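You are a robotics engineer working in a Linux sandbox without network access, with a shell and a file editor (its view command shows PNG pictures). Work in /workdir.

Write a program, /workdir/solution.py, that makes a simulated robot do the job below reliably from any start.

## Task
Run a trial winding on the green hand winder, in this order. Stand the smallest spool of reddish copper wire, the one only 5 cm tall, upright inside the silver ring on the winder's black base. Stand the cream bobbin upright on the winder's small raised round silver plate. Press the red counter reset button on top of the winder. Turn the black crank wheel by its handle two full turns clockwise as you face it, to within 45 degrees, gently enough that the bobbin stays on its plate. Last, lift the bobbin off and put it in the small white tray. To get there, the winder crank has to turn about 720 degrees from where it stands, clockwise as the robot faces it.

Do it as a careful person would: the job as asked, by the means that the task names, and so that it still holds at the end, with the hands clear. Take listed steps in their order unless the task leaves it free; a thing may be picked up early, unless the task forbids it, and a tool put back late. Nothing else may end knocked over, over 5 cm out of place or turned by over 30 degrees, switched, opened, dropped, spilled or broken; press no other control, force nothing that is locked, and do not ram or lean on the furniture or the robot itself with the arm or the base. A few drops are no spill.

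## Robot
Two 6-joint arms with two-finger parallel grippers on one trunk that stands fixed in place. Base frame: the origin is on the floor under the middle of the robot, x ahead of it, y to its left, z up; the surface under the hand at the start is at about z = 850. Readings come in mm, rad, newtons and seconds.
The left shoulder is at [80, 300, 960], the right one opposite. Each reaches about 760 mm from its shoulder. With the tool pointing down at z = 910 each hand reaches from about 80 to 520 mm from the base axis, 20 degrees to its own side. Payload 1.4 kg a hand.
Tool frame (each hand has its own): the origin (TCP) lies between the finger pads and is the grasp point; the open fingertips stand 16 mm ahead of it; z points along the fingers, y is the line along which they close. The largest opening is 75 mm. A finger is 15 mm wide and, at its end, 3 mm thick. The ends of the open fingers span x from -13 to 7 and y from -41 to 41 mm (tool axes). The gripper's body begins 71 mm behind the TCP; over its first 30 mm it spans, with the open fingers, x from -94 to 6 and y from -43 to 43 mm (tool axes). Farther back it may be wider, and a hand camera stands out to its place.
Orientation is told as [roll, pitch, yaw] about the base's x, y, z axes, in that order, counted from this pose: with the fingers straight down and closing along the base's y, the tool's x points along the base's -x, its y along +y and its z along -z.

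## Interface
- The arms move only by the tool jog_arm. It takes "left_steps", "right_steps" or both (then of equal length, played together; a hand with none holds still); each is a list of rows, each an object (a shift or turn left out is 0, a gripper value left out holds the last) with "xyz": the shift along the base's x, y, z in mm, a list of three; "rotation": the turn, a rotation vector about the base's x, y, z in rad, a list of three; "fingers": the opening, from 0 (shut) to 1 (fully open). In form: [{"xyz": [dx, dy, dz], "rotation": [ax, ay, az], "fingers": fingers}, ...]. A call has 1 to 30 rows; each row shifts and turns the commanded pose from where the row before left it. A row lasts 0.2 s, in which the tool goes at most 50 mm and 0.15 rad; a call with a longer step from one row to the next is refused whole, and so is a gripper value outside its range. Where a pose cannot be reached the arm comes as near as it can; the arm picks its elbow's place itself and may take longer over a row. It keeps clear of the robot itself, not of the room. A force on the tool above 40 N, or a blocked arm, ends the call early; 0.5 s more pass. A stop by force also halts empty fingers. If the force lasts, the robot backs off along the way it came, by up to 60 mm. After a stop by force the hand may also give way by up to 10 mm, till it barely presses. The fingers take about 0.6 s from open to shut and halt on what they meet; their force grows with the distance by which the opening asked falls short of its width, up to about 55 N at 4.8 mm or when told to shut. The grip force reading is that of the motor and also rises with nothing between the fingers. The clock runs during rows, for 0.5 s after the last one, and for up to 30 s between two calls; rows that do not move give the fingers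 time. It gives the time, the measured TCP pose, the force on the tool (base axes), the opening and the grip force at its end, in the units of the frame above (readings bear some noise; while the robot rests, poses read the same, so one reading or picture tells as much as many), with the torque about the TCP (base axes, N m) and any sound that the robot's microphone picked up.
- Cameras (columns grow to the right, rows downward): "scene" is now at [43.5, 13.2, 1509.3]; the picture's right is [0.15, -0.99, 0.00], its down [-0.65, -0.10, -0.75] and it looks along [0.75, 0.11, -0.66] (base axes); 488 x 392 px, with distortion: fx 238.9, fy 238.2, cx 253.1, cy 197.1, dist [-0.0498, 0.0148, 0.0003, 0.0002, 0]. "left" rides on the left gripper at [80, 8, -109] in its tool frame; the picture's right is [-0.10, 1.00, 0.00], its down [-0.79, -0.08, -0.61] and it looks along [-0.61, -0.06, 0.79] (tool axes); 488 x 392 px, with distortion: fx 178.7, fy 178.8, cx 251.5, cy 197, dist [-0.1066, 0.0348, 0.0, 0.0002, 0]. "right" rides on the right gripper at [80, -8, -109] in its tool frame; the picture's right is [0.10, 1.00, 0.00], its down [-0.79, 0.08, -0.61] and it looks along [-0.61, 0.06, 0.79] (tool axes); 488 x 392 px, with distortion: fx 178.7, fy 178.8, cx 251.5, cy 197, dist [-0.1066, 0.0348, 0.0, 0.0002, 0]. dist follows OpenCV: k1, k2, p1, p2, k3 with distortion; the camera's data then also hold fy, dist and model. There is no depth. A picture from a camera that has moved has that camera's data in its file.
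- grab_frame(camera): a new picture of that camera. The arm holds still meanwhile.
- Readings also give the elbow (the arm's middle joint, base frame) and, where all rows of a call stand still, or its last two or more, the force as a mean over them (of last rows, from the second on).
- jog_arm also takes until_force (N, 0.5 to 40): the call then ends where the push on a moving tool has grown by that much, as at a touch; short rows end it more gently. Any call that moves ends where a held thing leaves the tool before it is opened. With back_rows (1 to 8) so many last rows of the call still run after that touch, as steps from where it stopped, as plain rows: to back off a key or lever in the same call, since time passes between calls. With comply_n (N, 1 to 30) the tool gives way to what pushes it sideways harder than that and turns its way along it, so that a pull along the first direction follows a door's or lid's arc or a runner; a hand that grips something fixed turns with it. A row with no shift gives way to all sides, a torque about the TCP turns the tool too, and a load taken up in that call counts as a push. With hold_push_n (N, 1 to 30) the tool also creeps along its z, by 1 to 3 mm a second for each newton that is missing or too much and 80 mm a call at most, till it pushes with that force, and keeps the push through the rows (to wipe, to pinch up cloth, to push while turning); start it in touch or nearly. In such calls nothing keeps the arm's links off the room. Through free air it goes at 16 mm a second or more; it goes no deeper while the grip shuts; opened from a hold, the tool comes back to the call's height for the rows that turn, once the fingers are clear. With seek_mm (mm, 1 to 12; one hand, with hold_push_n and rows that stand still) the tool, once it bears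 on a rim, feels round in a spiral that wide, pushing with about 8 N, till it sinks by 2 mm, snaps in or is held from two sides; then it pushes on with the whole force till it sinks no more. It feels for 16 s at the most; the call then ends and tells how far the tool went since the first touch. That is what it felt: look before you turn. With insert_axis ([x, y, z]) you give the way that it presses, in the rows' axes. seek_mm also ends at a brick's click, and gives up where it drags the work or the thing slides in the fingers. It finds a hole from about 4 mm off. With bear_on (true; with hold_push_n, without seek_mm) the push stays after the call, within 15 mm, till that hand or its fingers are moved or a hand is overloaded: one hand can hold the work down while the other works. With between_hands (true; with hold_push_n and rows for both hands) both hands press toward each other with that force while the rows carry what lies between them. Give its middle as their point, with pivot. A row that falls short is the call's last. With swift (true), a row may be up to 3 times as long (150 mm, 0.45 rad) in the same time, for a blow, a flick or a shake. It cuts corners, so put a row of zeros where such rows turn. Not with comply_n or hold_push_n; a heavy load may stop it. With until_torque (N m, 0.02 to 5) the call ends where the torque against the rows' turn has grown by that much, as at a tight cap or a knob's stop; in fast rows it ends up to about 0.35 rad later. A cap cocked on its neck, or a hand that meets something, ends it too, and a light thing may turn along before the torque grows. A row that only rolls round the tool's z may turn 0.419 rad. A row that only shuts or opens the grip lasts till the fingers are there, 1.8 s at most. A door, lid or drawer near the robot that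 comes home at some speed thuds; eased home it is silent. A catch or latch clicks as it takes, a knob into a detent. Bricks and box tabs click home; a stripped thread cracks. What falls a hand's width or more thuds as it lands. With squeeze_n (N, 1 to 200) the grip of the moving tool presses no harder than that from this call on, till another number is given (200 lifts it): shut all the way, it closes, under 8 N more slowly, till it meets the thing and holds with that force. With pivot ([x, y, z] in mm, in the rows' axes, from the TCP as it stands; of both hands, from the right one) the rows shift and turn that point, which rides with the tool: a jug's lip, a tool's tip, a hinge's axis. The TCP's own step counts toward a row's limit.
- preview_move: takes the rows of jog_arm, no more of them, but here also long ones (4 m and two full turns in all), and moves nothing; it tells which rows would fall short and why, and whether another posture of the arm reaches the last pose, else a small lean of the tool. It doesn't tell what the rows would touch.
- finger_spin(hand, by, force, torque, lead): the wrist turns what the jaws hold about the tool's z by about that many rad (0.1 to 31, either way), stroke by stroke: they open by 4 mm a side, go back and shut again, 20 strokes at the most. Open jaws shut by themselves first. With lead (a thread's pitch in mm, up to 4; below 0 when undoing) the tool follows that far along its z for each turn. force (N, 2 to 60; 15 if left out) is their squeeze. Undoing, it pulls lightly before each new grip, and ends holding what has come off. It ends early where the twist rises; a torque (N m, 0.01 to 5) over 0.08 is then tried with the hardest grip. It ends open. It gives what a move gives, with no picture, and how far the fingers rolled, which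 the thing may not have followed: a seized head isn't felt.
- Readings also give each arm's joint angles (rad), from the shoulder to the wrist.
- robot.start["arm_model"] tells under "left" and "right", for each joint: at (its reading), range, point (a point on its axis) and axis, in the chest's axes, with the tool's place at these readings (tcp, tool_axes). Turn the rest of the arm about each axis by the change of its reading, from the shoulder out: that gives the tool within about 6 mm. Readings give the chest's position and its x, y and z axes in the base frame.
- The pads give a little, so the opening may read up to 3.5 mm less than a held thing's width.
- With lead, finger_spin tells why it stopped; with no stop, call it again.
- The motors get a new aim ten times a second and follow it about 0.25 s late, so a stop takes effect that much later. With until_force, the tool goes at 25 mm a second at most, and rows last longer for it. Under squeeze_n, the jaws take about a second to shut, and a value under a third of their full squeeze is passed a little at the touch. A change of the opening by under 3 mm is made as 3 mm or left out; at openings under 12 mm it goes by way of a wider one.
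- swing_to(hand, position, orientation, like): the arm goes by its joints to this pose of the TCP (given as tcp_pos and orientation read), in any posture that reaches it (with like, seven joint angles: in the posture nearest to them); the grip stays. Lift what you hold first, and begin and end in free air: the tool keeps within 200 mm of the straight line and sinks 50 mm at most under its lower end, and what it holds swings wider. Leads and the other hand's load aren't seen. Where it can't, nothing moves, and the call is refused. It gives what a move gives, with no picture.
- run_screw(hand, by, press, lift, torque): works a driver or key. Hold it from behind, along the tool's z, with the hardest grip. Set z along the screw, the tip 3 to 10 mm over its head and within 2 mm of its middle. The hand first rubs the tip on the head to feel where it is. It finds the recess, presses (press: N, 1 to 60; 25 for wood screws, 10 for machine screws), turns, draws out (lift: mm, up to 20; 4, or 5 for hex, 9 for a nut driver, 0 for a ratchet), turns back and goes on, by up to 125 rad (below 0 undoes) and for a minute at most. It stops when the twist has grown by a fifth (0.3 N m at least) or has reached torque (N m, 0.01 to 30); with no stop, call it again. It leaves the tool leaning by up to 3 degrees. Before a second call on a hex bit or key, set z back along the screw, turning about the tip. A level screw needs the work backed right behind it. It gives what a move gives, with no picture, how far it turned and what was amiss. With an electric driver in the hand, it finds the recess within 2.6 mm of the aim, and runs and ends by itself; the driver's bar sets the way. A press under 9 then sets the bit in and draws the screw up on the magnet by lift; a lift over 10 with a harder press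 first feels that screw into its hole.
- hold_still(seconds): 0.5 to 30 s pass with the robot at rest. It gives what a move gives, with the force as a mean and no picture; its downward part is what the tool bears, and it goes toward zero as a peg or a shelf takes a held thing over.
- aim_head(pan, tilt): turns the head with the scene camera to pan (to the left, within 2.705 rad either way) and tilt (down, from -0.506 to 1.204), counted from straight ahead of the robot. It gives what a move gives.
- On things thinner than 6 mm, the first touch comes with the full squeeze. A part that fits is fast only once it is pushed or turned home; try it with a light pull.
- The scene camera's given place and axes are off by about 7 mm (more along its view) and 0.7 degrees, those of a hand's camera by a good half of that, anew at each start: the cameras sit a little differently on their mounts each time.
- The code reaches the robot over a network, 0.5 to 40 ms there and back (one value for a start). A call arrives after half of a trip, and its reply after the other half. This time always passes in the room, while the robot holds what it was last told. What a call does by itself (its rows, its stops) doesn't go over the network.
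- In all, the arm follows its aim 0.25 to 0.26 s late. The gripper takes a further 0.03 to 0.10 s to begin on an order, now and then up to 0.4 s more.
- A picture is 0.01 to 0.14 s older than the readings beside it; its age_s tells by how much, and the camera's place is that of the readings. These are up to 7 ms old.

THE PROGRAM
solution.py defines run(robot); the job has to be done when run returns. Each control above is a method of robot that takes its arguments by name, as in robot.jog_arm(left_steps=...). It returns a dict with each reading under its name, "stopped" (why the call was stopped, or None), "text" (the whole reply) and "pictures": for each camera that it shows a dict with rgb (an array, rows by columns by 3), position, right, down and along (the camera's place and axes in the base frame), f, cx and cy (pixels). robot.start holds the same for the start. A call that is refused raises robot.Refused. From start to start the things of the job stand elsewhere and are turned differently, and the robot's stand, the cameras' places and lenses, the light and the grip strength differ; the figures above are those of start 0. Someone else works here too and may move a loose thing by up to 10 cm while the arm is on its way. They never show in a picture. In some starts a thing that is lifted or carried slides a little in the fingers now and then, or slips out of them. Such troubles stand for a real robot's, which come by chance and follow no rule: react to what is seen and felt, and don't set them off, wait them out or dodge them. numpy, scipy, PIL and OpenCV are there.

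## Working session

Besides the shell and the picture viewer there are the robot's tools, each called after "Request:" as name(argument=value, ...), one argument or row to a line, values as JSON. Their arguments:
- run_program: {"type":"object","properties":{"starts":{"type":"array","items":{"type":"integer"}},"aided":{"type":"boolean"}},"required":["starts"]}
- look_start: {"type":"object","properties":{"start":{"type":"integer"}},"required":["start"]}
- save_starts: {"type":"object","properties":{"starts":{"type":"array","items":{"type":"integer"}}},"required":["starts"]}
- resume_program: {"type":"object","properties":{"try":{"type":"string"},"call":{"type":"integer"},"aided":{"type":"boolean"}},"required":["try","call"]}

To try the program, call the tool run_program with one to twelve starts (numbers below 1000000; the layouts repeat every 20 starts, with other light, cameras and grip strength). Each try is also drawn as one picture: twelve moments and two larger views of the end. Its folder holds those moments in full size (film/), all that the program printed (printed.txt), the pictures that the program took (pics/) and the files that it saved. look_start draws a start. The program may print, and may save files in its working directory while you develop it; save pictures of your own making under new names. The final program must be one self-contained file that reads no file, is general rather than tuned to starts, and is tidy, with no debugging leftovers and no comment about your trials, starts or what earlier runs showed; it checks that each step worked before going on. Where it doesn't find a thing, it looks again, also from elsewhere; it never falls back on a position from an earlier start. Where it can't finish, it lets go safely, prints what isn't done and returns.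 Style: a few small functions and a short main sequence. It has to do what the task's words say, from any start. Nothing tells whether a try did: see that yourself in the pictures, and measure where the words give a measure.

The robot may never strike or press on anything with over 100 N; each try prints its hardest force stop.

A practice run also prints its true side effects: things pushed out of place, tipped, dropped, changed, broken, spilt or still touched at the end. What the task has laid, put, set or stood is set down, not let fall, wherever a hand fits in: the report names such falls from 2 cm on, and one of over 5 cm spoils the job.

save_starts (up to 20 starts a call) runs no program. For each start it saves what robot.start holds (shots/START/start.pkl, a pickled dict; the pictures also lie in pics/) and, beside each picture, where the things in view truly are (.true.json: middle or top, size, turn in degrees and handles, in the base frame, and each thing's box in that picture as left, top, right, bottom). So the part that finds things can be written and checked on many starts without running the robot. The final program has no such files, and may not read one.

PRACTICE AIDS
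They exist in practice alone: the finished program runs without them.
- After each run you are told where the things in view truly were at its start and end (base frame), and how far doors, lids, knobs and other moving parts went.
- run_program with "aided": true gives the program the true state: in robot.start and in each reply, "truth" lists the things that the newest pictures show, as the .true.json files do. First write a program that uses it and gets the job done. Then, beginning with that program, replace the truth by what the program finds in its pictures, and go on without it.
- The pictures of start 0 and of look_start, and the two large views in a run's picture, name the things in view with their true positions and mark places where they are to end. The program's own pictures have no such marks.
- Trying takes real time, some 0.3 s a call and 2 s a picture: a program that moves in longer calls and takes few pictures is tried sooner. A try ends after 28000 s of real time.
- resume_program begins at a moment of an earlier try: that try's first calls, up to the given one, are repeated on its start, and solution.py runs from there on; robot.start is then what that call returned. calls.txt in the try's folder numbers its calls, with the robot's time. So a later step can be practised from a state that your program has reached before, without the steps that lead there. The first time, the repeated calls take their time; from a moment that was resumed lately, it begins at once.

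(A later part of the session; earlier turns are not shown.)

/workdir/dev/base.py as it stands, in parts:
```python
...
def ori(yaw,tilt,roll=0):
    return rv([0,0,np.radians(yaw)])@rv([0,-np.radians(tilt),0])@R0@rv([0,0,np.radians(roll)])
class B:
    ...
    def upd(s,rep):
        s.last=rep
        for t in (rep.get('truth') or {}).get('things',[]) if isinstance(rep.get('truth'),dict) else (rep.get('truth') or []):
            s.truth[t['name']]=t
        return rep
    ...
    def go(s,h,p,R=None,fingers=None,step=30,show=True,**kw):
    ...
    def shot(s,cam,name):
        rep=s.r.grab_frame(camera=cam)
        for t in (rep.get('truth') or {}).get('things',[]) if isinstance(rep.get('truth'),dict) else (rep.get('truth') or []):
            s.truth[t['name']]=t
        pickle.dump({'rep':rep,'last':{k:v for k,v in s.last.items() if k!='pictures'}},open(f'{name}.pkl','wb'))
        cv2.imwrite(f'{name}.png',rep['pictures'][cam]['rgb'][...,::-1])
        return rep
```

View /workdir/dev/a.png

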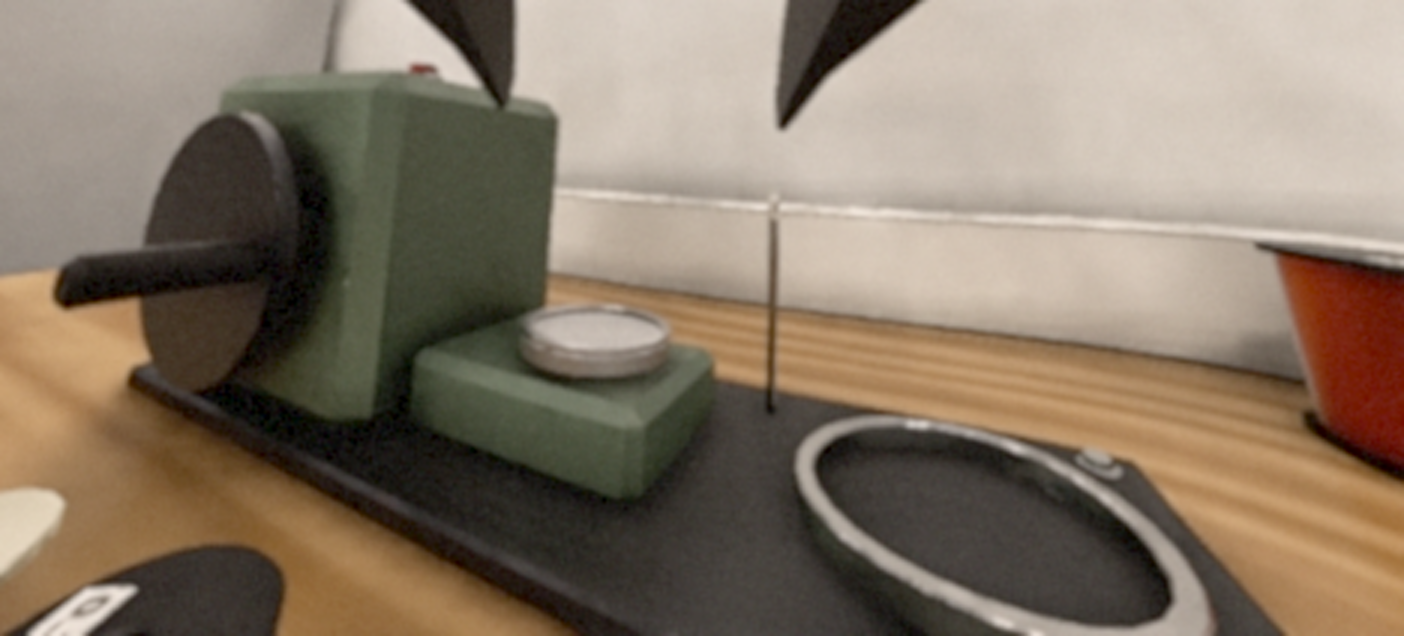

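View /workdir/dev/b.png

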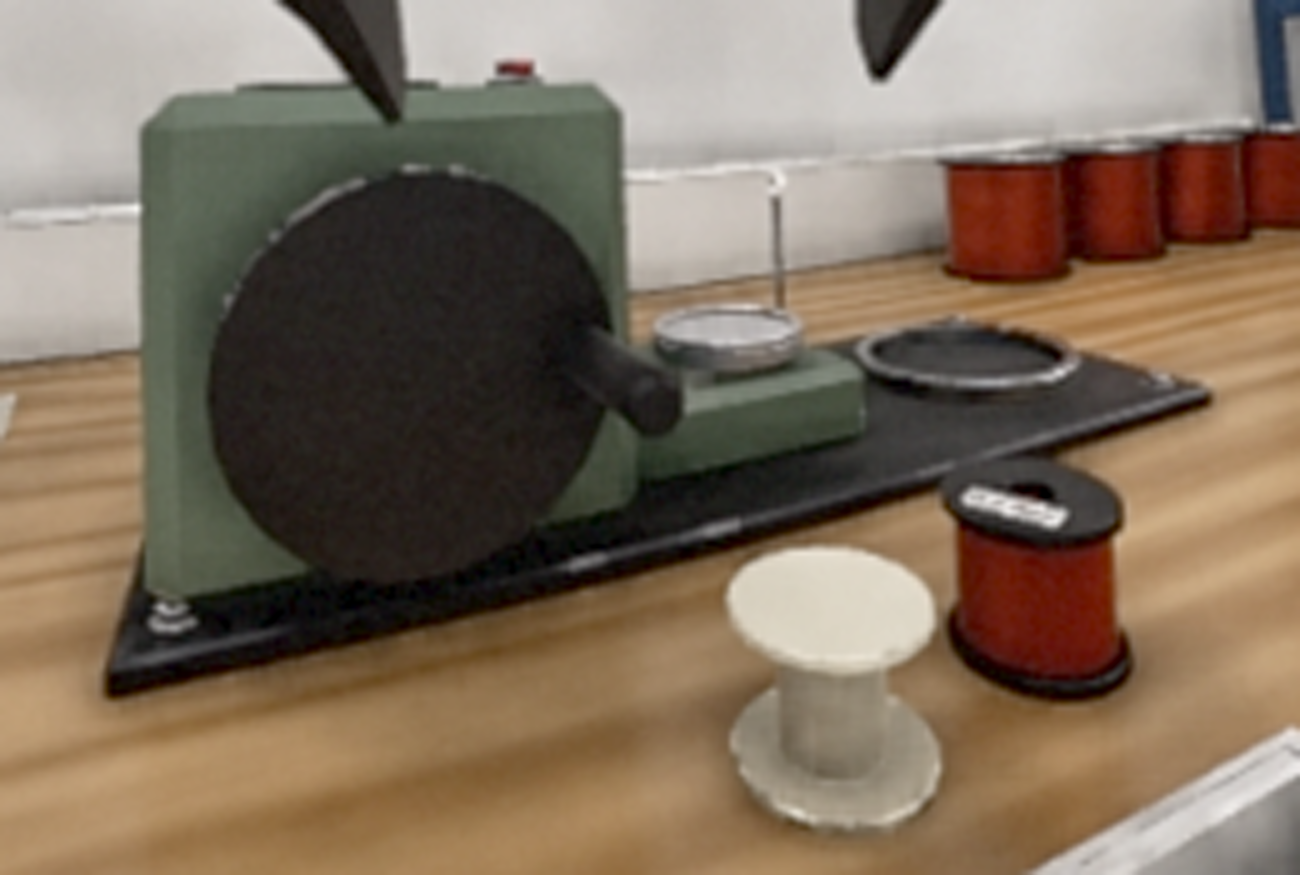

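```bash
cd /workdir; cat > dev/cam.py <<'E'
import numpy as np, cv2, pickle
from scipy.spatial.transform import Rotation as Rot
from scipy.optimize import least_squares
np.set_printoptions(precision=1,suppress=True,linewidth=170)
def rv(v): return Rot.from_rotvec(v).as_matrix()
class Cam:
    def __init__(s,p):
        s.rgb=p['rgb']; s.p=np.array(p['position'],float)
        R=np.array([p['right'],p['down'],p['along']],float).T; u,_,v=np.linalg.svd(R); s.R=u@v
        s.f=np.array([p['f'],p.get('fy',p['f'])]); s.c=np.array([p['cx'],p['cy']]); s.d=np.array(p['dist'],float)
    def moved(s,x):
        import copy; o=copy.copy(s); o.p=s.p+x[:3]; o.R=rv(np.radians(x[3:6]))@s.R; return o
    def proj(s,P):
        q=(np.asarray(P,float)-s.p)@s.R; x=q[...,0]/q[...,2]; y=q[...,1]/q[...,2]; r=x*x+y*y; k1,k2,p1,p2,k3=s.d
        g=1+r*(k1+r*(k2+r*k3))
        return np.stack([x*g+2*p1*x*y+p2*(r+2*x*x),y*g+p1*(r+2*y*y)+2*p2*x*y],-1)*s.f+s.c
    def ray(s,uv):
        uv=np.asarray(uv,float); K=np.array([[s.f[0],0,s.c[0]],[0,s.f[1],s.c[1]],[0,0,1]])
        n=cv2.undistortPointsIter(uv.reshape(-1,1,2),K,s.d,None,None,(3,50,1e-8)).reshape(uv.shape)
        return np.concatenate([n,np.ones(n.shape[:-1]+(1,))],-1)@s.R.T
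    def hit(s,uv,val,ax=2):
        r=s.ray(uv); return s.p+r*((val-s.p[ax])/r[...,ax])[...,None]
def load(f):
    d=pickle.load(open(f,'rb')); d=d.get('rep',d); return {k:Cam(v) for k,v in d['pictures'].items()}
E
cat > dev/ba.py <<'E'
from cam import *
def Z(x0,y0,sc,flip):
    def f(X,Y):
        u,v=x0+(X+.5)/sc-.5,y0+(Y+.5)/sc-.5
        return np.array([487-u,391-v]) if flip else np.array([u,v])
    return f
d='../runs/003_start16/'
V=[(load(d+'g_right.pkl')['right'],Z(20,180,3,1),np.array([650,200,850.]),dict(btn=(423,66),plate=(596,327),hend=(65,285),ptop=(775,195),pfoot=(770,410),bfl=(135,368),bbr=(1132,462),sbr=(1098,460),
     hfrt=(404,96),hfrb=(370,415),hbrt=(555,117),kfrt=(642,428),kfrb=(642,490),kbrt=(714,362))),
 (load(d+'d_left.pkl')['left'],Z(110,195,5,1),np.array([650,200,850.]),dict(btn=(516,63),plate=(729,325),ring=(965,354),hend=(657,402),ptop=(777,172),bfl=(110,674),bfl0=(108,697),bfr=(1210,390),sfl=(172,608),sfr=(1160,376),sbr=(957,321),bob=(830,605),spool=(1033,493),wheel=(420,375),hflt=(140,130),hfrt=(623,113),hfrb=(636,497),kfrt=(864,378),kfrb=(865,428))),
 (load('../shots/1/start.pkl')['scene'],Z(120,70,5,0),np.array([600,50,850.]),dict(btn=(393,290),plate=(596,405),ring=(822,403),hend=(451,595),ptop=(679,237),pfoot=(681,378),bfl=(208,625),bfr=(980,487),bbr=(881,314),sfl=(236,603),sfr=(946,470),sbr=(868,327),bob1=(730,613),spool1=(929,543),wheel=(343,530),hflt=(142,405),hbrt=(440,215)))]
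P=dict(btn=[50,-55,201],plate=[80,-170,65],ring=[90,-335,22],hend=[-90,-55,95],ptop=[130,-245,140],pfoot=[130,-245,12],bfl=[-20,90,12],bfl0=[-20,90,0],bfr=[-20,-410,12],bbr=[160,-410,12],sfl=[0,75,16],sfr=[0,-395,16],sbr=[145,-395,16],bob=[-120,-92,44],spool=[-111,-177,50],bob1=[-99,-215,44],spool1=[-77,-349,50],wheel=[-25,0,95],hflt=[10,85,180],hfrt=[10,-85,180],hfrb=[10,-85,12],hbrt=[140,-85,180],kfrt=[35,-215,45],kfrb=[35,-215,12],kbrt=[125,-215,45])
fix=dict(btn=(0,1,2),plate=(0,1),ring=(0,1),hend=(1,2),pfoot=(2,),bfl=(2,),bfl0=(2,),bfr=(2,),bbr=(2,),bob=(0,1,2),spool=(0,1,2),bob1=(0,1,2),spool1=(0,1,2),wheel=(1,2),hfrb=(2,),kfrb=(2,))
N=list(P); X0=np.array([P[n] for n in N],float); W=np.array([[3 if i in fix.get(n,()) else .01 for i in range(3)] for n in N])
def res(x):
    X=X0+x[18:].reshape(-1,3); r=[(x[18:].reshape(-1,3)*W).ravel()]
    for i,(c,z,o,ob) in enumerate(V):
        cc=c.moved(x[6*i:6*i+6])
        for n,p in ob.items(): r.append(cc.proj(X[N.index(n)]+o)-z(*p))
    return np.concatenate(r)
r=least_squares(res,np.zeros(18+X0.size),loss='soft_l1'); print(r.x[:18].reshape(3,6), np.sqrt(np.mean(r.fun[X0.size:]**2)))
for n,x in zip(N,X0+r.x[18:].reshape(-1,3)): print(n,x)
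E
cd dev; python3 ba.py
```

```text
[[ -0.4 -13.2  -1.2   2.3   2.5   0.9]
 [ -1.3  -5.5   1.3  -2.    2.1   1.2]
 [ 10.6  -3.1  11.7   0.4   1.7   0.3]] 0.8589871806510495
btn [ 50.  -55.  200.9]
plate [  80.  -170.    61.8]
ring [  90.  -335.    18.7]
hend [-94.7 -55.   95. ]
ptop [ 154.4 -246.   129.3]
pfoot [ 146.8 -245.    12. ]
bfl [-14.5  98.   12. ]
bfl0 [-5.9 99.8  0. ]
bfr [  -7.7 -416.2   12. ]
bbr [ 176.7 -410.6   12. ]
sfl [-6.9 80.5 23.9]
sfr [  11.5 -400.2   13.9]
sbr [ 169.3 -396.5   11.8]
bob [-120.   -92.    43.9]
spool [-111. -177.   50.]
bob1 [ -99. -215.   44.]
spool1 [ -77. -349.   50.]
wheel [-27.8   0.   95. ]
hflt [ 10.7  89.5 177.6]
hfrt [ 13.4 -90.2 175.8]
hfrb [ 15.8 -87.3  12.1]
hbrt [145.1 -88.8 177. ]
kfrt [  39.4 -221.3   39.7]
kfrb [  45.3 -219.4   12.1]
kbrt [ 125. -220.   40.]
```

```bash
cd /workdir; mkdir -p src; cat > src/10_head.py <<'E'
"""Run a trial winding on the green hand winder.

Things are found by fitting the outlines of simple solid models to the pictures. The head camera
gives the layout; a hand's own camera guides each grasp and set-down, because the arms' readings
are a few degrees off. Lengths are in mm, poses are 4 x 4 matrices in the base frame.
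"""
import copy
import itertools

import cv2
import numpy as np
from scipy.ndimage import gaussian_filter1d, map_coordinates
from scipy.spatial import ConvexHull
from scipy.spatial.transform import Rotation

X, Y, Z = np.eye(3)
BENCH = 850.0


# ---------------------------------------------------------------- poses

def pose(place=(0, 0, 0), turn=(0, 0, 0)):
    """The pose with this place and this rotation vector (degrees)."""
    result = np.eye(4)
    result[:3, :3] = Rotation.from_rotvec(np.radians(np.asarray(turn, float))).as_matrix()
    result[:3, 3] = place
    return result


def apply(frame, points):
    return np.asarray(points, float) @ frame[:3, :3].T + frame[:3, 3]


def inverse(frame):
    return np.linalg.inv(frame)


def turn_of(frame):
    return np.degrees(Rotation.from_matrix(frame[:3, :3]).as_rotvec())


def unit(vectors):
    return vectors / np.maximum(np.linalg.norm(vectors, axis=-1, keepdims=True), 1e-9)


E
cat > src/20_models.py <<'E'
# ---------------------------------------------------------------- models

COLOURS = {"wall": (195, 195, 195), "wood": (160, 118, 68), "green": (68, 92, 70),
           "black": (32, 32, 34), "silver": (170, 170, 172), "cream": (205, 200, 172),
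           "red": (105, 24, 14), "white": (190, 190, 186), "hidden": (0, 0, 0)}


class Solid:
    """A convex, evenly coloured part, given by its corners."""

    def __init__(self, colour, corners):
        hull = ConvexHull(np.array(corners, float))
        self.colour = list(COLOURS).index(colour)
        self.planes, face = np.unique(hull.equations.round(6) + 0.0, axis=0, return_inverse=True)
        edges = [(np.delete(hull.simplices[i], k), (face[i], face[j]))
                 for i, row in enumerate(hull.neighbors) for k, j in enumerate(row)
                 if i < j and face[i] != face[j]]
        self.ends = hull.points[np.array([edge[0] for edge in edges])]
        self.faces = np.array([edge[1] for edge in edges])
        self.middle = hull.points.mean(0)

    def outline(self, eye):
        """End points of the edges that bound the part as seen from eye."""
        facing = self.planes[:, :3] @ eye + self.planes[:, 3] > 0
        return self.ends[facing[self.faces[:, 0]] != facing[self.faces[:, 1]]]

    def depth(self, eye, rays):
        """How far each ray from eye goes till it meets the part."""
        slope = rays @ self.planes[:, :3].T
        reach = -(self.planes[:, :3] @ eye + self.planes[:, 3]) / np.where(slope == 0, 1e-12, slope)
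        enter = np.where(slope < 0, reach, 0).max(1)
        leave = np.where(slope >= 0, reach, np.inf).min(1)
        return np.where(enter < leave, enter, np.inf)


def box(colour, xs, ys, zs, bevel=0.0):
    corners = np.array(list(itertools.product(xs, ys, zs)), float)
    inward = bevel * np.sign(corners.mean(0) - corners)
    return Solid(colour, np.vstack([corners + inward * (1 - axis) for axis in (X, Y, Z)]))


def rod(colour, start, end, radius, sides=32):
    axis = unit(np.subtract(end, start, dtype=float))
    across = unit(np.cross(axis, Y))
    angles = np.linspace(0, 2 * np.pi, sides, endpoint=False)[:, None]
    circle = radius * (np.cos(angles) * across + np.sin(angles) * np.cross(axis, across))
    return Solid(colour, np.vstack([circle + start, circle + end]))


def disc(colour, radius, low, high, at=(0, 0)):
    return rod(colour, (*at[:2], low), (*at[:2], high), radius)


E
cat > src/30_view.py <<'E'
# ---------------------------------------------------------------- pictures

def features(rgb):
    """Brightness and two colour differences."""
    return np.asarray(rgb, np.float32) @ np.array([[1 / 3, 2, 1], [1 / 3, -2, 1], [1 / 3, 0, -2]], np.float32)


def balanced(rgb):
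    """The picture with its pale grey areas made neutral and of the wall's brightness."""
    rgb = rgb.astype(np.float32)
    high, low = rgb.max(2), rgb.min(2)
    pale = rgb[(low > 0.72 * high) & (high > 110) & (high < 252)]
    if len(pale) < 500:
        return rgb
    grey = np.median(pale, axis=0)
    return rgb * (grey.mean() / grey) * np.sqrt(COLOURS["wall"][0] / grey.mean())


class View:
    """A picture with its camera."""

    def __init__(self, picture):
        self.rgb = balanced(picture["rgb"])
        self.image = cv2.GaussianBlur(features(self.rgb), (0, 0), 0.5)
        left, _, right = np.linalg.svd(np.array([picture[k] for k in ("right", "down", "along")]).T)
        self.pose = pose(picture["position"])
        self.pose[:3, :3] = left @ right
        self.focal = np.array([picture["f"], picture.get("fy", picture["f"])])
        self.centre = np.array([picture["cx"], picture["cy"]])
        self.dist = np.array(picture.get("dist", np.zeros(5)), float)

    @property
    def eye(self):
        return self.pose[:3, 3]

    def project(self, points):
        local = (points - self.eye) @ self.pose[:3, :3]
        flat = local[..., :2] / np.maximum(local[..., 2:], 1.0)
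        square = np.minimum((flat ** 2).sum(-1, keepdims=True), 9.0)
        k1, k2, p1, p2, k3 = self.dist
        skew = np.array([p2, p1])
        gain = 1 + square * (k1 + square * (k2 + square * k3)) + 2 * (flat @ skew)[..., None]
        return (flat * gain + square * skew) * self.focal + self.centre

    def rays(self, pixels):
        flat = ((np.asarray(pixels, float) - self.centre) / self.focal).reshape(-1, 1, 2)
        flat = cv2.undistortPointsIter(flat, np.eye(3), self.dist, None, None, (3, 30, 1e-7))[:, 0]
        return unit(np.c_[flat, np.ones(len(flat))]) @ self.pose[:3, :3].T

    def at_height(self, pixels, height):
        rays = self.rays(pixels)
        return self.eye + rays * ((height - self.eye[2]) / np.minimum(rays[:, 2:], -1e-3))

    def shows(self, pixels, margin=3):
        return ((pixels > margin) & (pixels < np.array(self.rgb.shape[1::-1]) - 1 - margin)).all(-1)

    def sample(self, pixels):
        where = [pixels[..., 1], pixels[..., 0]]
        return np.stack([map_coordinates(self.image[..., c], where, order=1, mode="nearest")
                         for c in range(3)], -1)


SHADES = features(list(COLOURS.values()))


def cast(eye, rays, bodies):
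    """Distance and colour number of what each ray meets first; bodies are (parts, pose) pairs."""
    nearest, colour = np.full(len(rays), np.inf), np.zeros(len(rays), int)
    for parts, frame in bodies:
        local_eye, local_rays = apply(inverse(frame), eye), rays @ frame[:3, :3]
        for part in parts:
            depth = part.depth(local_eye, local_rays)
            colour[depth < nearest] = part.colour
            nearest = np.minimum(nearest, depth)
    return nearest, colour


def outline(view, bodies, others, spacing=2.5):
    """Points on the visible outlines of bodies, outward steps of one pixel, and the colours on both sides."""
    ends, middles = [], []
    for parts, frame in bodies:
        for part in parts:
            ends.append(apply(frame, part.outline(apply(inverse(frame), view.eye))))
            middles.append(np.tile(apply(frame, part.middle), (len(ends[-1]), 1)))
    ends, middles = np.concatenate(ends), np.concatenate(middles)
    sights = unit(ends - view.eye)
    run = np.r_[0, np.cumsum(np.linalg.norm(sights[:, 0] - sights[:, 1], axis=1) * view.focal[0] + 1e-6)]
    edge, share = np.divmod(np.interp(np.arange(0.5, run[-1], spacing), run, np.arange(len(run))), 1)
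    edge = edge.astype(int)
    along = ends[edge, 1] - ends[edge, 0]
    points = ends[edge, 0] + share[:, None] * along
    distance = np.linalg.norm(points - view.eye, axis=1)
    out = unit(np.cross(points - view.eye, along))
    out *= (np.sign(((points - middles[edge]) * out).sum(1)) * distance / view.focal[0])[:, None]
    scene = bodies + others
    depth, inner = cast(view.eye, unit(points - 0.2 * out - view.eye), scene)
    _, outer = cast(view.eye, unit(points + 1.2 * out - view.eye), scene)
    hidden = list(COLOURS).index("hidden")
    keep = ((depth > distance - 6) & (inner != outer) & (inner != hidden) & (outer != hidden)
            & ((points - view.eye) @ view.pose[:3, 2] > 20) & view.shows(view.project(points)))
    return points[keep], out[keep], SHADES[inner[keep]], SHADES[outer[keep]]


def likeness(step, expected):
    """From 0 to 1: how well a change of colour across an edge matches the expected one."""
    size = np.linalg.norm(expected, axis=-1)
    along = (step * expected).sum(-1) / size
    aligned = np.clip(along / (np.linalg.norm(step, axis=-1) + 6), 0, 1)
    return aligned ** 2 * np.tanh(np.maximum(along, 0) / (0.3 * size + 8))


def edge_offsets(view, pixels, normals, expected, reach):
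    """For each outline point: how far along its normal the picture's edge lies, and how clear it is."""
    offsets = np.arange(-reach - 1, reach + 1.1, 0.5)
    profile = view.sample(pixels[:, None] + offsets[:, None] * normals[:, None])
    step = -5 * gaussian_filter1d(profile, 1.2, axis=1, order=1, mode="nearest")
    strength = (step * unit(expected)[:, None]).sum(-1)
    peak = (strength[:, 1:-1] >= strength[:, :-2]) & (strength[:, 1:-1] > strength[:, 2:])
    merit = peak * likeness(step, expected[:, None])[:, 1:-1] / (1 + (offsets[1:-1] / (reach + 1)) ** 2)
    rows, best = np.arange(len(pixels)), merit.argmax(1) + 1
    before, top, after = (strength[rows, best + k] for k in (-1, 0, 1))
    fine = np.clip(0.5 * (after - before) / np.maximum(2 * top - before - after, 1e-6), -0.5, 0.5)
    return offsets[best] + 0.5 * fine, merit[rows, best - 1]


def freedoms(centre, shift, turn):
    """Ways in which a body may be off, as twists of the likely size: shifts (mm), turns about centre (degrees)."""
    shifts = [np.r_[size * axis, 0, 0, 0] for size, axis in zip(np.broadcast_to(shift, 3), (X, Y, Z))]
    turns = [np.r_[np.cross(centre, size * axis), size * axis]
             for size, axis in zip(np.radians(np.broadcast_to(turn, 3)), (X, Y, Z))]
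    return np.array(shifts + turns)


def twisted(twist):
    """The rigid motion that a twist (shift of the origin, rotation vector in rad) generates."""
    shift, turn = twist[:3], twist[3:]
    return pose(shift + np.cross(turn, shift) / 2 + np.cross(turn, np.cross(turn, shift)) / 6, np.degrees(turn))


def best_shift(view, pixels, normals, expected, reach):
    """The shift of the whole outline in the picture, up to reach pixels, that fits best."""
    span = np.arange(-reach, reach + 1, 2.0)
    shifts = np.array([s for s in itertools.product(span, span) if np.hypot(*s) <= reach + 1])
    few = slice(None, None, 1 + len(pixels) // 150)
    spots = pixels[few] + shifts[:, None]
    step = view.sample(spots - 2 * normals[few]) - view.sample(spots + 2 * normals[few])
    merit = likeness(step, expected[few]).mean(1) * (1 - 0.15 * (shifts ** 2).sum(1) / reach ** 2)
    return shifts[merit.argmax()]


def fit(view, bodies, others, free, search=0, reaches=(7, 5, 4, 3, 2, 2, 1.5)):
    """Move bodies within the freedoms till their outlines lie on the picture's edges.

    Gives the motion, the share of the outline that was found (0 to 1) and its length in pixels.
    """
    amounts, score, length = np.zeros(len(free)), 0.0, 0.0
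    for reach in ((0,) if search else ()) + tuple(reaches):
        motion = twisted(amounts @ free)
        points, out, inner, outer = outline(view, [(parts, motion @ frame) for parts, frame in bodies], others)
        if len(points) < 8:
            return np.eye(4), 0.0, 0.0
        pixels = view.project(points)
        along = unit(view.project(points + 0.2 * np.cross(unit(points - view.eye), out)) - pixels)
        normals = along[:, ::-1] * [1, -1]
        normals *= np.sign(((view.project(points + out) - pixels) * normals).sum(1))[:, None]
        if reach:
            offset, clear = edge_offsets(view, pixels, normals, inner - outer, reach)
        else:
            offset, clear = normals @ best_shift(view, pixels, normals, inner - outer, search), np.ones(len(pixels))
        slope = np.array([((view.project(points + 0.01 * (way[:3] + np.cross(way[3:], points))) - pixels)
                           * normals).sum(1) * 100 for way in free]).T
        change, tolerance = np.zeros(len(free)), 0.35 * (reach or search)
        for _ in range(4):
            weight = clear / (1 + ((offset - slope @ change) / tolerance) ** 2) / (4 * tolerance ** 2)
            change = np.linalg.solve(slope.T * weight @ slope + np.eye(len(free)), slope.T * weight @ offset - amounts)
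        amounts += change
        score = float(np.mean(clear * np.exp(-0.5 * (offset - slope @ change) ** 2)))
        length = 2.5 * len(points)
    return twisted(amounts @ free), score, length


E
cat > dev/mod0.py <<'E'
P0=dict(bx0=-10,bx1=180,by0=-415,by1=100,bz=12,hx0=5,hx1=160,hy0=-90,hy1=90,hz=190,hb=10,kx0=35,kx1=130,ky0=-220,kz=46,kb=5,pr=35,pz0=50,pz1=63,ro=56,ri=48,rz=19,wr=70,wx0=-28,wx1=-14,hr=9,he=-95,br=9,bz0=192)
def winder_parts(p):
    return [box("black",(p['bx0'],p['bx1']),(p['by0'],p['by1']),(0,p['bz'])),
      box("green",(p['hx0'],p['hx1']),(p['hy0'],p['hy1']),(p['bz']-p['hb'],p['hz']),p['hb']),
      box("green",(p['kx0'],p['kx1']),(p['ky0'],-80),(p['bz']-p['kb'],p['kz']),p['kb']),
      disc("silver",p['pr'],p['pz0'],p['pz1'],(80,-170)),
      disc("silver",p['ro'],p['rz']-1,p['rz'],(90,-335)),disc("black",p['ri'],p['rz']-1,p['rz']+.1,(90,-335)),
      rod("black",(p['wx0'],0,95),(p['wx1'],0,95),p['wr']),
      rod("black",(p['he'],-55,95),(p['wx0'],-55,95),p['hr']),
      disc("red",p['br'],p['bz0'],201,(50,-55))]
BENCHTOP=[box("wood",(-320,370),(-1500,600),(-30,0))]
BOBBIN=[disc("cream",27.5,0,3),disc("cream",14,3,41),disc("cream",27.5,41,44)]
SPOOL=[disc("black",28,0,5),disc("red",24,5,45),disc("black",28,45,50)]
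TRAY=[box("white",(-70,70),(-55,55),(0,35))]
def hand_parts(gap):
    out=[box("hidden",(-97,9),(-47,47),(-101,-68)),box("hidden",(-85,-5),(-40,40),(-200,-101))]
    for s in (-1,1):
        g=gap/2
        out.append(Solid("hidden",[(x,s*(g+y),z) for x,y,z in [(-15,-3,20),(10,-3,20),(-15,6,20),(10,6,20),(10,-3,-71),(10,34,-71),(-90,-3,-71),(-90,34,-71),(10,34,-58)]]))
    return out
def draw(view,bodies,others,sc=2,flip=False,crop=None):
    pts,out,i,o=outline(view,bodies,others,spacing=2.0); px=view.project(pts)
    im=(255*np.clip(view.rgb/255,0,1)**0.7).astype(np.uint8)[...,::-1]
    im=cv2.resize(im,None,fx=sc,fy=sc,interpolation=cv2.INTER_CUBIC)
    for u,v in (px+.5)*sc-.5: cv2.circle(im,(int(u*16),int(v*16)),10,(255,0,255),-1,cv2.LINE_AA,4)
    if crop is not None: im=im[crop[1]*sc:crop[3]*sc,crop[0]*sc:crop[2]*sc]
    return np.ascontiguousarray(im[::-1,::-1]) if flip else im
def tool_of(last,h):
    T=pose(last[h+'_tcp_pos']); T[:3,:3]=Rotation.from_euler('xyz',last[h+'_orientation']).as_matrix()@np.diag([-1.,1,-1]); return T
E
cat > dev/t1.py <<'E'
import pickle,time
for f in ['../src/10_head.py','../src/20_models.py','../src/30_view.py','mod0.py']: exec(open(f).read())
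np.set_printoptions(precision=1,suppress=True,linewidth=170)
W=pose((650,200,850)); ims=[]
bodies=[(winder_parts(P0),W),(BOBBIN,pose((530,108,850))),(SPOOL,pose((539,23,850))),(TRAY,pose((392,111,850),(0,0,-90)))]
for n in ['d_left','e_left','g_right','h_right','b_left','a_right']:
    d=pickle.load(open(f'../runs/003_start16/{n}.pkl','rb')); h=n.split('_')[1]
    v=View(d['rep']['pictures'][h]); T=tool_of(d['last'],h)
    others=[(BENCHTOP,W),(hand_parts(d['last'][h+'_finger_gap']),T)]
    t=time.time(); M,s,l=fit(v,bodies,others,freedoms(T[:3,3],8,3),search=20)
    E=inverse(M); print(n,s,l,time.time()-t,'tcp err',apply(E,T[:3,3])-T[:3,3],'rot(tool axes)',turn_of(E)@T[:3,:3])
    ims.append(draw(v,[(p,M@f) for p,f in bodies],others,flip=True,crop=(0,0,488,230)))
cv2.imwrite('a.png',np.vstack([np.hstack(ims[i:i+2]) for i in (0,2,4)]))
E
cd dev; python3 t1.py
```

```text
d_left 0.4246305838399081 1175.0 0.11004304885864258 tcp err [-3.1 -0.2 -3.8] rot(tool axes) [ 0.7  0.6 -2.4]
e_left 0.37405322941924946 1142.5 0.11848807334899902 tcp err [-1.8  1.5 -1.7] rot(tool axes) [ 1.3  1.2 -2.5]
g_right 0.29270705954170584 917.5 0.11980485916137695 tcp err [-3.1 -7.  -0.9] rot(tool axes) [-0.3  2.   2.5]
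h_right 0.4261584551202267 1197.5 0.10674691200256348 tcp err [-4.2 -6.  -2.1] rot(tool axes) [-0.1  0.6  2.1]
b_left 0.3919519735607179 795.0 0.10961699485778809 tcp err [-0.4 -0.6 -2.8] rot(tool axes) [ 0.8 -0.1 -2.8]
a_right 0.30095382547794186 657.5 0.09036111831665039 tcp err [-0.9 -2.4 -3.4] rot(tool axes) [-0.8  1.3  2.5]
```

View /workdir/dev/a.png

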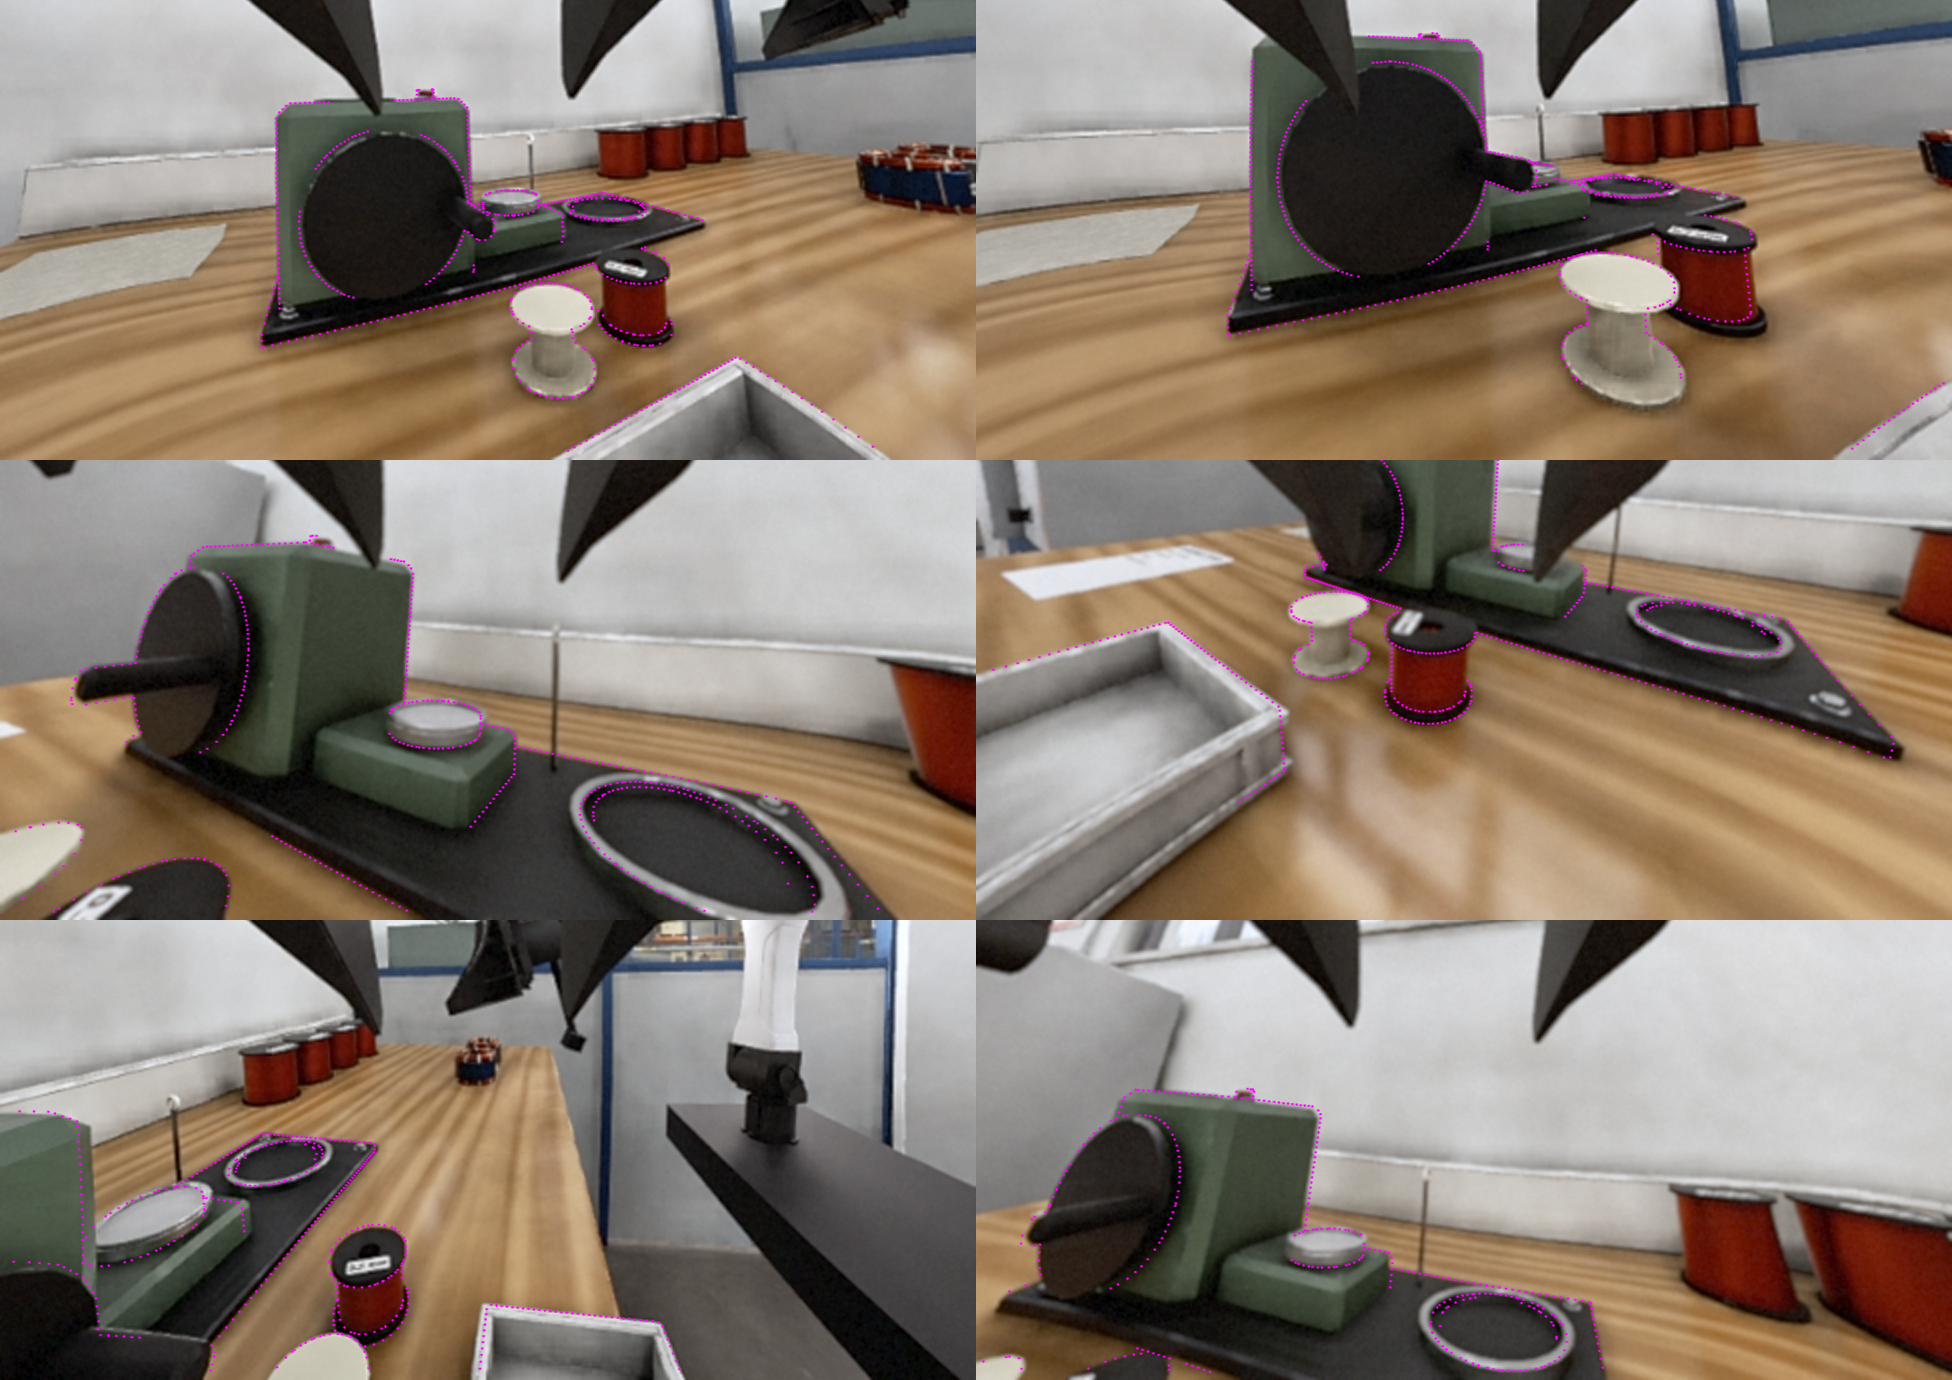

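```bash
cd /workdir; cat > dev/e2.py <<'E'
def run(robot):
    b=B(robot)
    def st(h,rows,**kw):
        p0,_=b.pose(h); r=b.upd(robot.jog_arm(**{h+'_steps':rows},**kw)); p,R=b.pose(h)
        print('  step',rows[0].get('xyz'),len(rows),kw,'->',p-p0,'at',p,np.degrees(r[h+'_orientation']),'F',r[h+'_force'],r['stopped'],r['time_s']); return r
    b.go('right',[330,-300,1020]); b.go('left',[400,300,1020])
    b.go('right',[600,-100,1040],ori(20,65)); b.shot('right','a_right')
    b.go('right',[700,10,1010],ori(26,75)); b.shot('right','b_right')
    b.go('right',[720,20,990],ori(26,76)); b.shot('right','c_right')
    for d in ([0,0,0],[0,0,2],[0,0,2],[0,0,2],[0,0,2],[0,0,-2],[0,0,-2],[0,0,-2],[0,0,-2],[0,-2,0],[0,-2,0],[0,-2,0],[0,2,0],[0,2,0],[0,2,0],[0,2,0],[-2,0,0],[-2,0,0],[-2,0,0],[2,0,0],[2,0,0],[2,0,0],[2,0,0]): st('right',[{'xyz':d}])
    b.go('right',[640,-150,1020],ori(14,62)); b.shot('right','d_right')
    b.go('right',[700,-140,970],ori(14,62)); b.shot('right','e_right')
    b.go('right',[560,-150,1040],ori(20,50)); b.go('right',[520,-250,960],ori(5,50)); b.shot('right','f_right')
    b.go('right',[500,-250,1000],ori(5,15)); b.shot('right','g_right')
    b.go('right',[480,-150,1020],ori(30,40));b.go('right',[520,-20,960],ori(30,50)); b.shot('right','h_right')
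    b.go('right',[480,-250,1050],ori(5,50))
    b.go('left',[560,200,1030],ori(0,45)); b.shot('left','a_left')
    b.go('left',[550,140,970],ori(0,45)); b.shot('left','b_left')
    b.go('left',[560,200,1130],ori(-10,60)); b.go('left',[640,160,1140],ori(-14,70)); b.shot('left','c_left')
    b.go('left',[520,120,1130],ori(-20,60)); b.go('left',[660,50,1030],ori(-22,68)); b.shot('left','d_left')
    b.go('left',[710,35,1000],ori(-22,71)); b.shot('left','e_left'); b.shot('scene','e_scene')
    b.go('left',[520,120,1100],ori(-20,60)); b.go('left',[560,340,1000],ori(5,75)); b.go('left',[600,345,950],ori(5,75)); b.shot('left','f_left')
    r=st('left',[{'xyz':[0,0,-3]}]*30,until_force=8); print(r['text']); b.shot('left','g_left')
    st('left',[{'xyz':[0,0,0]}]*3)
    st('left',[{'xyz':[0,0,10]}]*4)
E
cat dev/base.py dev/e2.py > solution.py
```

```text
(no output)
```

Request:
run_program(
  starts=[2],
  aided=true,
)

```text
start 2: the program ran to its end; ended at 62 s after 65 calls; force stops 0; side effects: none; picture: runs/004_start2/film.png
truly, at the start (base frame, mm): copper wire spool middle [527.0, -267.0, 875.0], turned 157.0 degrees; spool stand top [740.0, -135.0, 862.0], turned -90.0 degrees; coil bobbin middle [577.0, 4.0, 872.0], turned 53.0 degrees; winder plate top [730.0, 30.0, 912.0], turned -90.0 degrees; counter reset button middle [700.0, 145.0, 1047.0], slid to -0.0 (shut 0.0, open 4.0); winder crank middle [622.0, 194.0, 945.0], turned to 0.0 degrees (shut 0.0, open 360.0); counting tray middle [406.0, -266.0, 867.0], turned 75.0 degrees; winding card middle [510.0, 510.0, 850.0], its own corners [[400.0, 576.0, 850.0], [410.0, 429.0, 850.0], [620.0, 444.0, 850.0], [610.0, 591.0, 850.0]], 100% lying open; winding spindle middle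 [730.0, 30.0, 908.0], turned to 0.0 degrees (shut 0.0, open 360.0)
truly, at the end (base frame, mm): copper wire spool middle [527.0, -267.0, 875.0], turned 157.0 degrees; spool stand top [740.0, -135.0, 862.0], turned -90.0 degrees; coil bobbin middle [577.0, 4.0, 872.0], turned 53.0 degrees; winder plate top [730.0, 30.0, 912.0], turned -90.0 degrees; counter reset button middle [700.0, 145.0, 1047.0], slid to -0.0 (shut 0.0, open 4.0); winder crank middle [622.0, 194.0, 945.0], turned to 0.0 degrees (shut 0.0, open 360.0); counting tray middle [406.0, -266.0, 867.0], turned 75.0 degrees; winding card middle [510.0, 510.0, 850.0], its own corners [[400.0, 576.0, 850.0], [410.0, 429.0, 850.0], [620.0, 444.0, 850.0], [610.0, 591.0, 850.0]], 100% lying open; winding spindle middle [730.0, 30.0, 908.0], turned to 0.0 degrees (shut 0.0, open 360.0); glass cloth middle [902.0, 508.0, 851.0], its own corners [[792.0, 613.0, 852.0], [805.0, 396.0, 851.0], [1005.0, 407.0, 852.0], [992.0, 623.0, 851.0]], 100% lying open
truly, parts that move: counter reset button slides from 0 (shut) to 4 (open) mm: -0 at the start, -0 to -0 on the way, -0 at the end; winder crank turns from 0 (shut) to 360 (open) degrees: 0 at the start, 0 to 0 on the way, 0 at the end; winding spindle turns from 0 (shut) to 360 (open) degrees: 0 at the start, 0 to 0 on the way, 0 at the end
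] F [0.6, 1.4, 1.9] gap 75.1 None t 41.4 []
left go [550. 140. 970.] err [ 0.6 -1.4  5.1] [-0.2 -0.8 -0. ] F [1.0, 0.0, 2.2] gap 75.1 None t 42.6 []
left go [ 560.  200. 1130.] err [  2.6  -3.5 -15.5] [0.5 1.  0.6] F [-2.5, -0.6, -4.3] gap 75.1 None t 44.3 []
left go [ 640.  160. 1140.] err [-5.1  3.8  6.7] [-0.2 -0.3  0.5] F [-4.4, 1.1, -2.2] gap 75.1 None t 45.5 []
left go [ 520.  120. 1130.] err [ 5.5 -2.1  0.8] [-0.2 -0.7 -0.8] F [8.5, -2.3, 6.3] gap 75.1 None t 47.0 []
left go [ 660.   50. 1030.] err [-5.9  2.8  1.2] [0.3 0.6 0.3] F [-11.9, 5.3, -2.8] gap 75.1 None t 48.9 []
left go [ 710.   35. 1000.] err [-0.4 -6.1  2.6] [-0.6 -0.5 -0.6] F [-15.9, 5.7, -3.3] gap 74.9 None t 50.1 []
left go [ 520.  120. 1100.] err [ 5.4  0.  -2.7] [ 0.1 -0.5 -0.1] F [5.3, -3.1, 2.5] gap 75.1 None t 52.3 []
left go [ 560.  340. 1000.] err [-3.   2.7  3.5] [0.2 0.3 0.6] F [0.1, -0.9, 2.0] gap 75.1 None t 54.6 []
left go [600. 345. 950.] err [-3.   0.7 -4.6] [-0.1  0.8  0.2] F [-4.3, -1.5, 0.8] gap 75.1 None t 55.7 []
  step [0, 0, -3] 30 {'until_force': 8} -> [  5.1  -0.8 -28.9] at [602.1 344.9 916.5] [ -0.1 -75.4   5.1] F [1.0, -0.5, 0.5] stopped in row 15 (left hand): the force on the tool changed by as much as was asked; the commanded pose now lies on the row's line, as far along as the tool got 59.2
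time_s: 59.2
left_tcp_pos: [602.1, 344.9, 916.5]
left_orientation: [-0.002, -1.316, 0.089]
left_force: [1.0, -0.5, 0.5]
left_wrist_torque: [-0.03, 0.23, 0.0]
left_finger_gap: 75.1
left_grasp_force: 0.0
left_joint angles: [-0.08, 0.475, 0.0, 2.103, -0.752, 1.58, 0.002]
left_elbow: [199.9, 311.0, 1195.2]
right_tcp_pos: [485.0, -249.3, 1044.2]
right_orientation: [-0.002, -0.869, 0.091]
right_force: [0.2, -0.4, 0.1]
right_wrist_torque: [0.0, 0.0, 0.06]
right_finger_gap: 75.1
right_grasp_force: 0.0
right_joint angles: [0.127, 0.003, 0.0, 1.772, 0.497, 1.6, 0.024]
right_elbow: [80.8, -297.0, 1224.2]
left joints allow a turn about the tool's z of: [2.094, -1.92]
chest position: [-0.0, -0.1, 960.0]
chest axes: [[1.0, 0.0, 0.0], [0.0, 1.0, 0.0], [0.0, 0.0, 1.0]]
head pan, tilt: [-0.112, 0.819]
stopped in row 15 (left hand): the force on the tool changed by as much as was asked; the commanded pose now lies on the row's line, as far along as the tool got
  step [0, 0, 0] 3 {} -> [-0.1  0.4  0. ] at [602.  345.3 916.5] [ -0.3 -75.3   5.4] F [0.1, -0.1, -1.2] None 60.3
  step [0, 0, 10] 4 {} -> [-3.   0.1 30.1] at [599.  345.4 946.6] [ -0.2 -74.1   5.4] F [1.1, 0.0, -3.5] None 61.6
```

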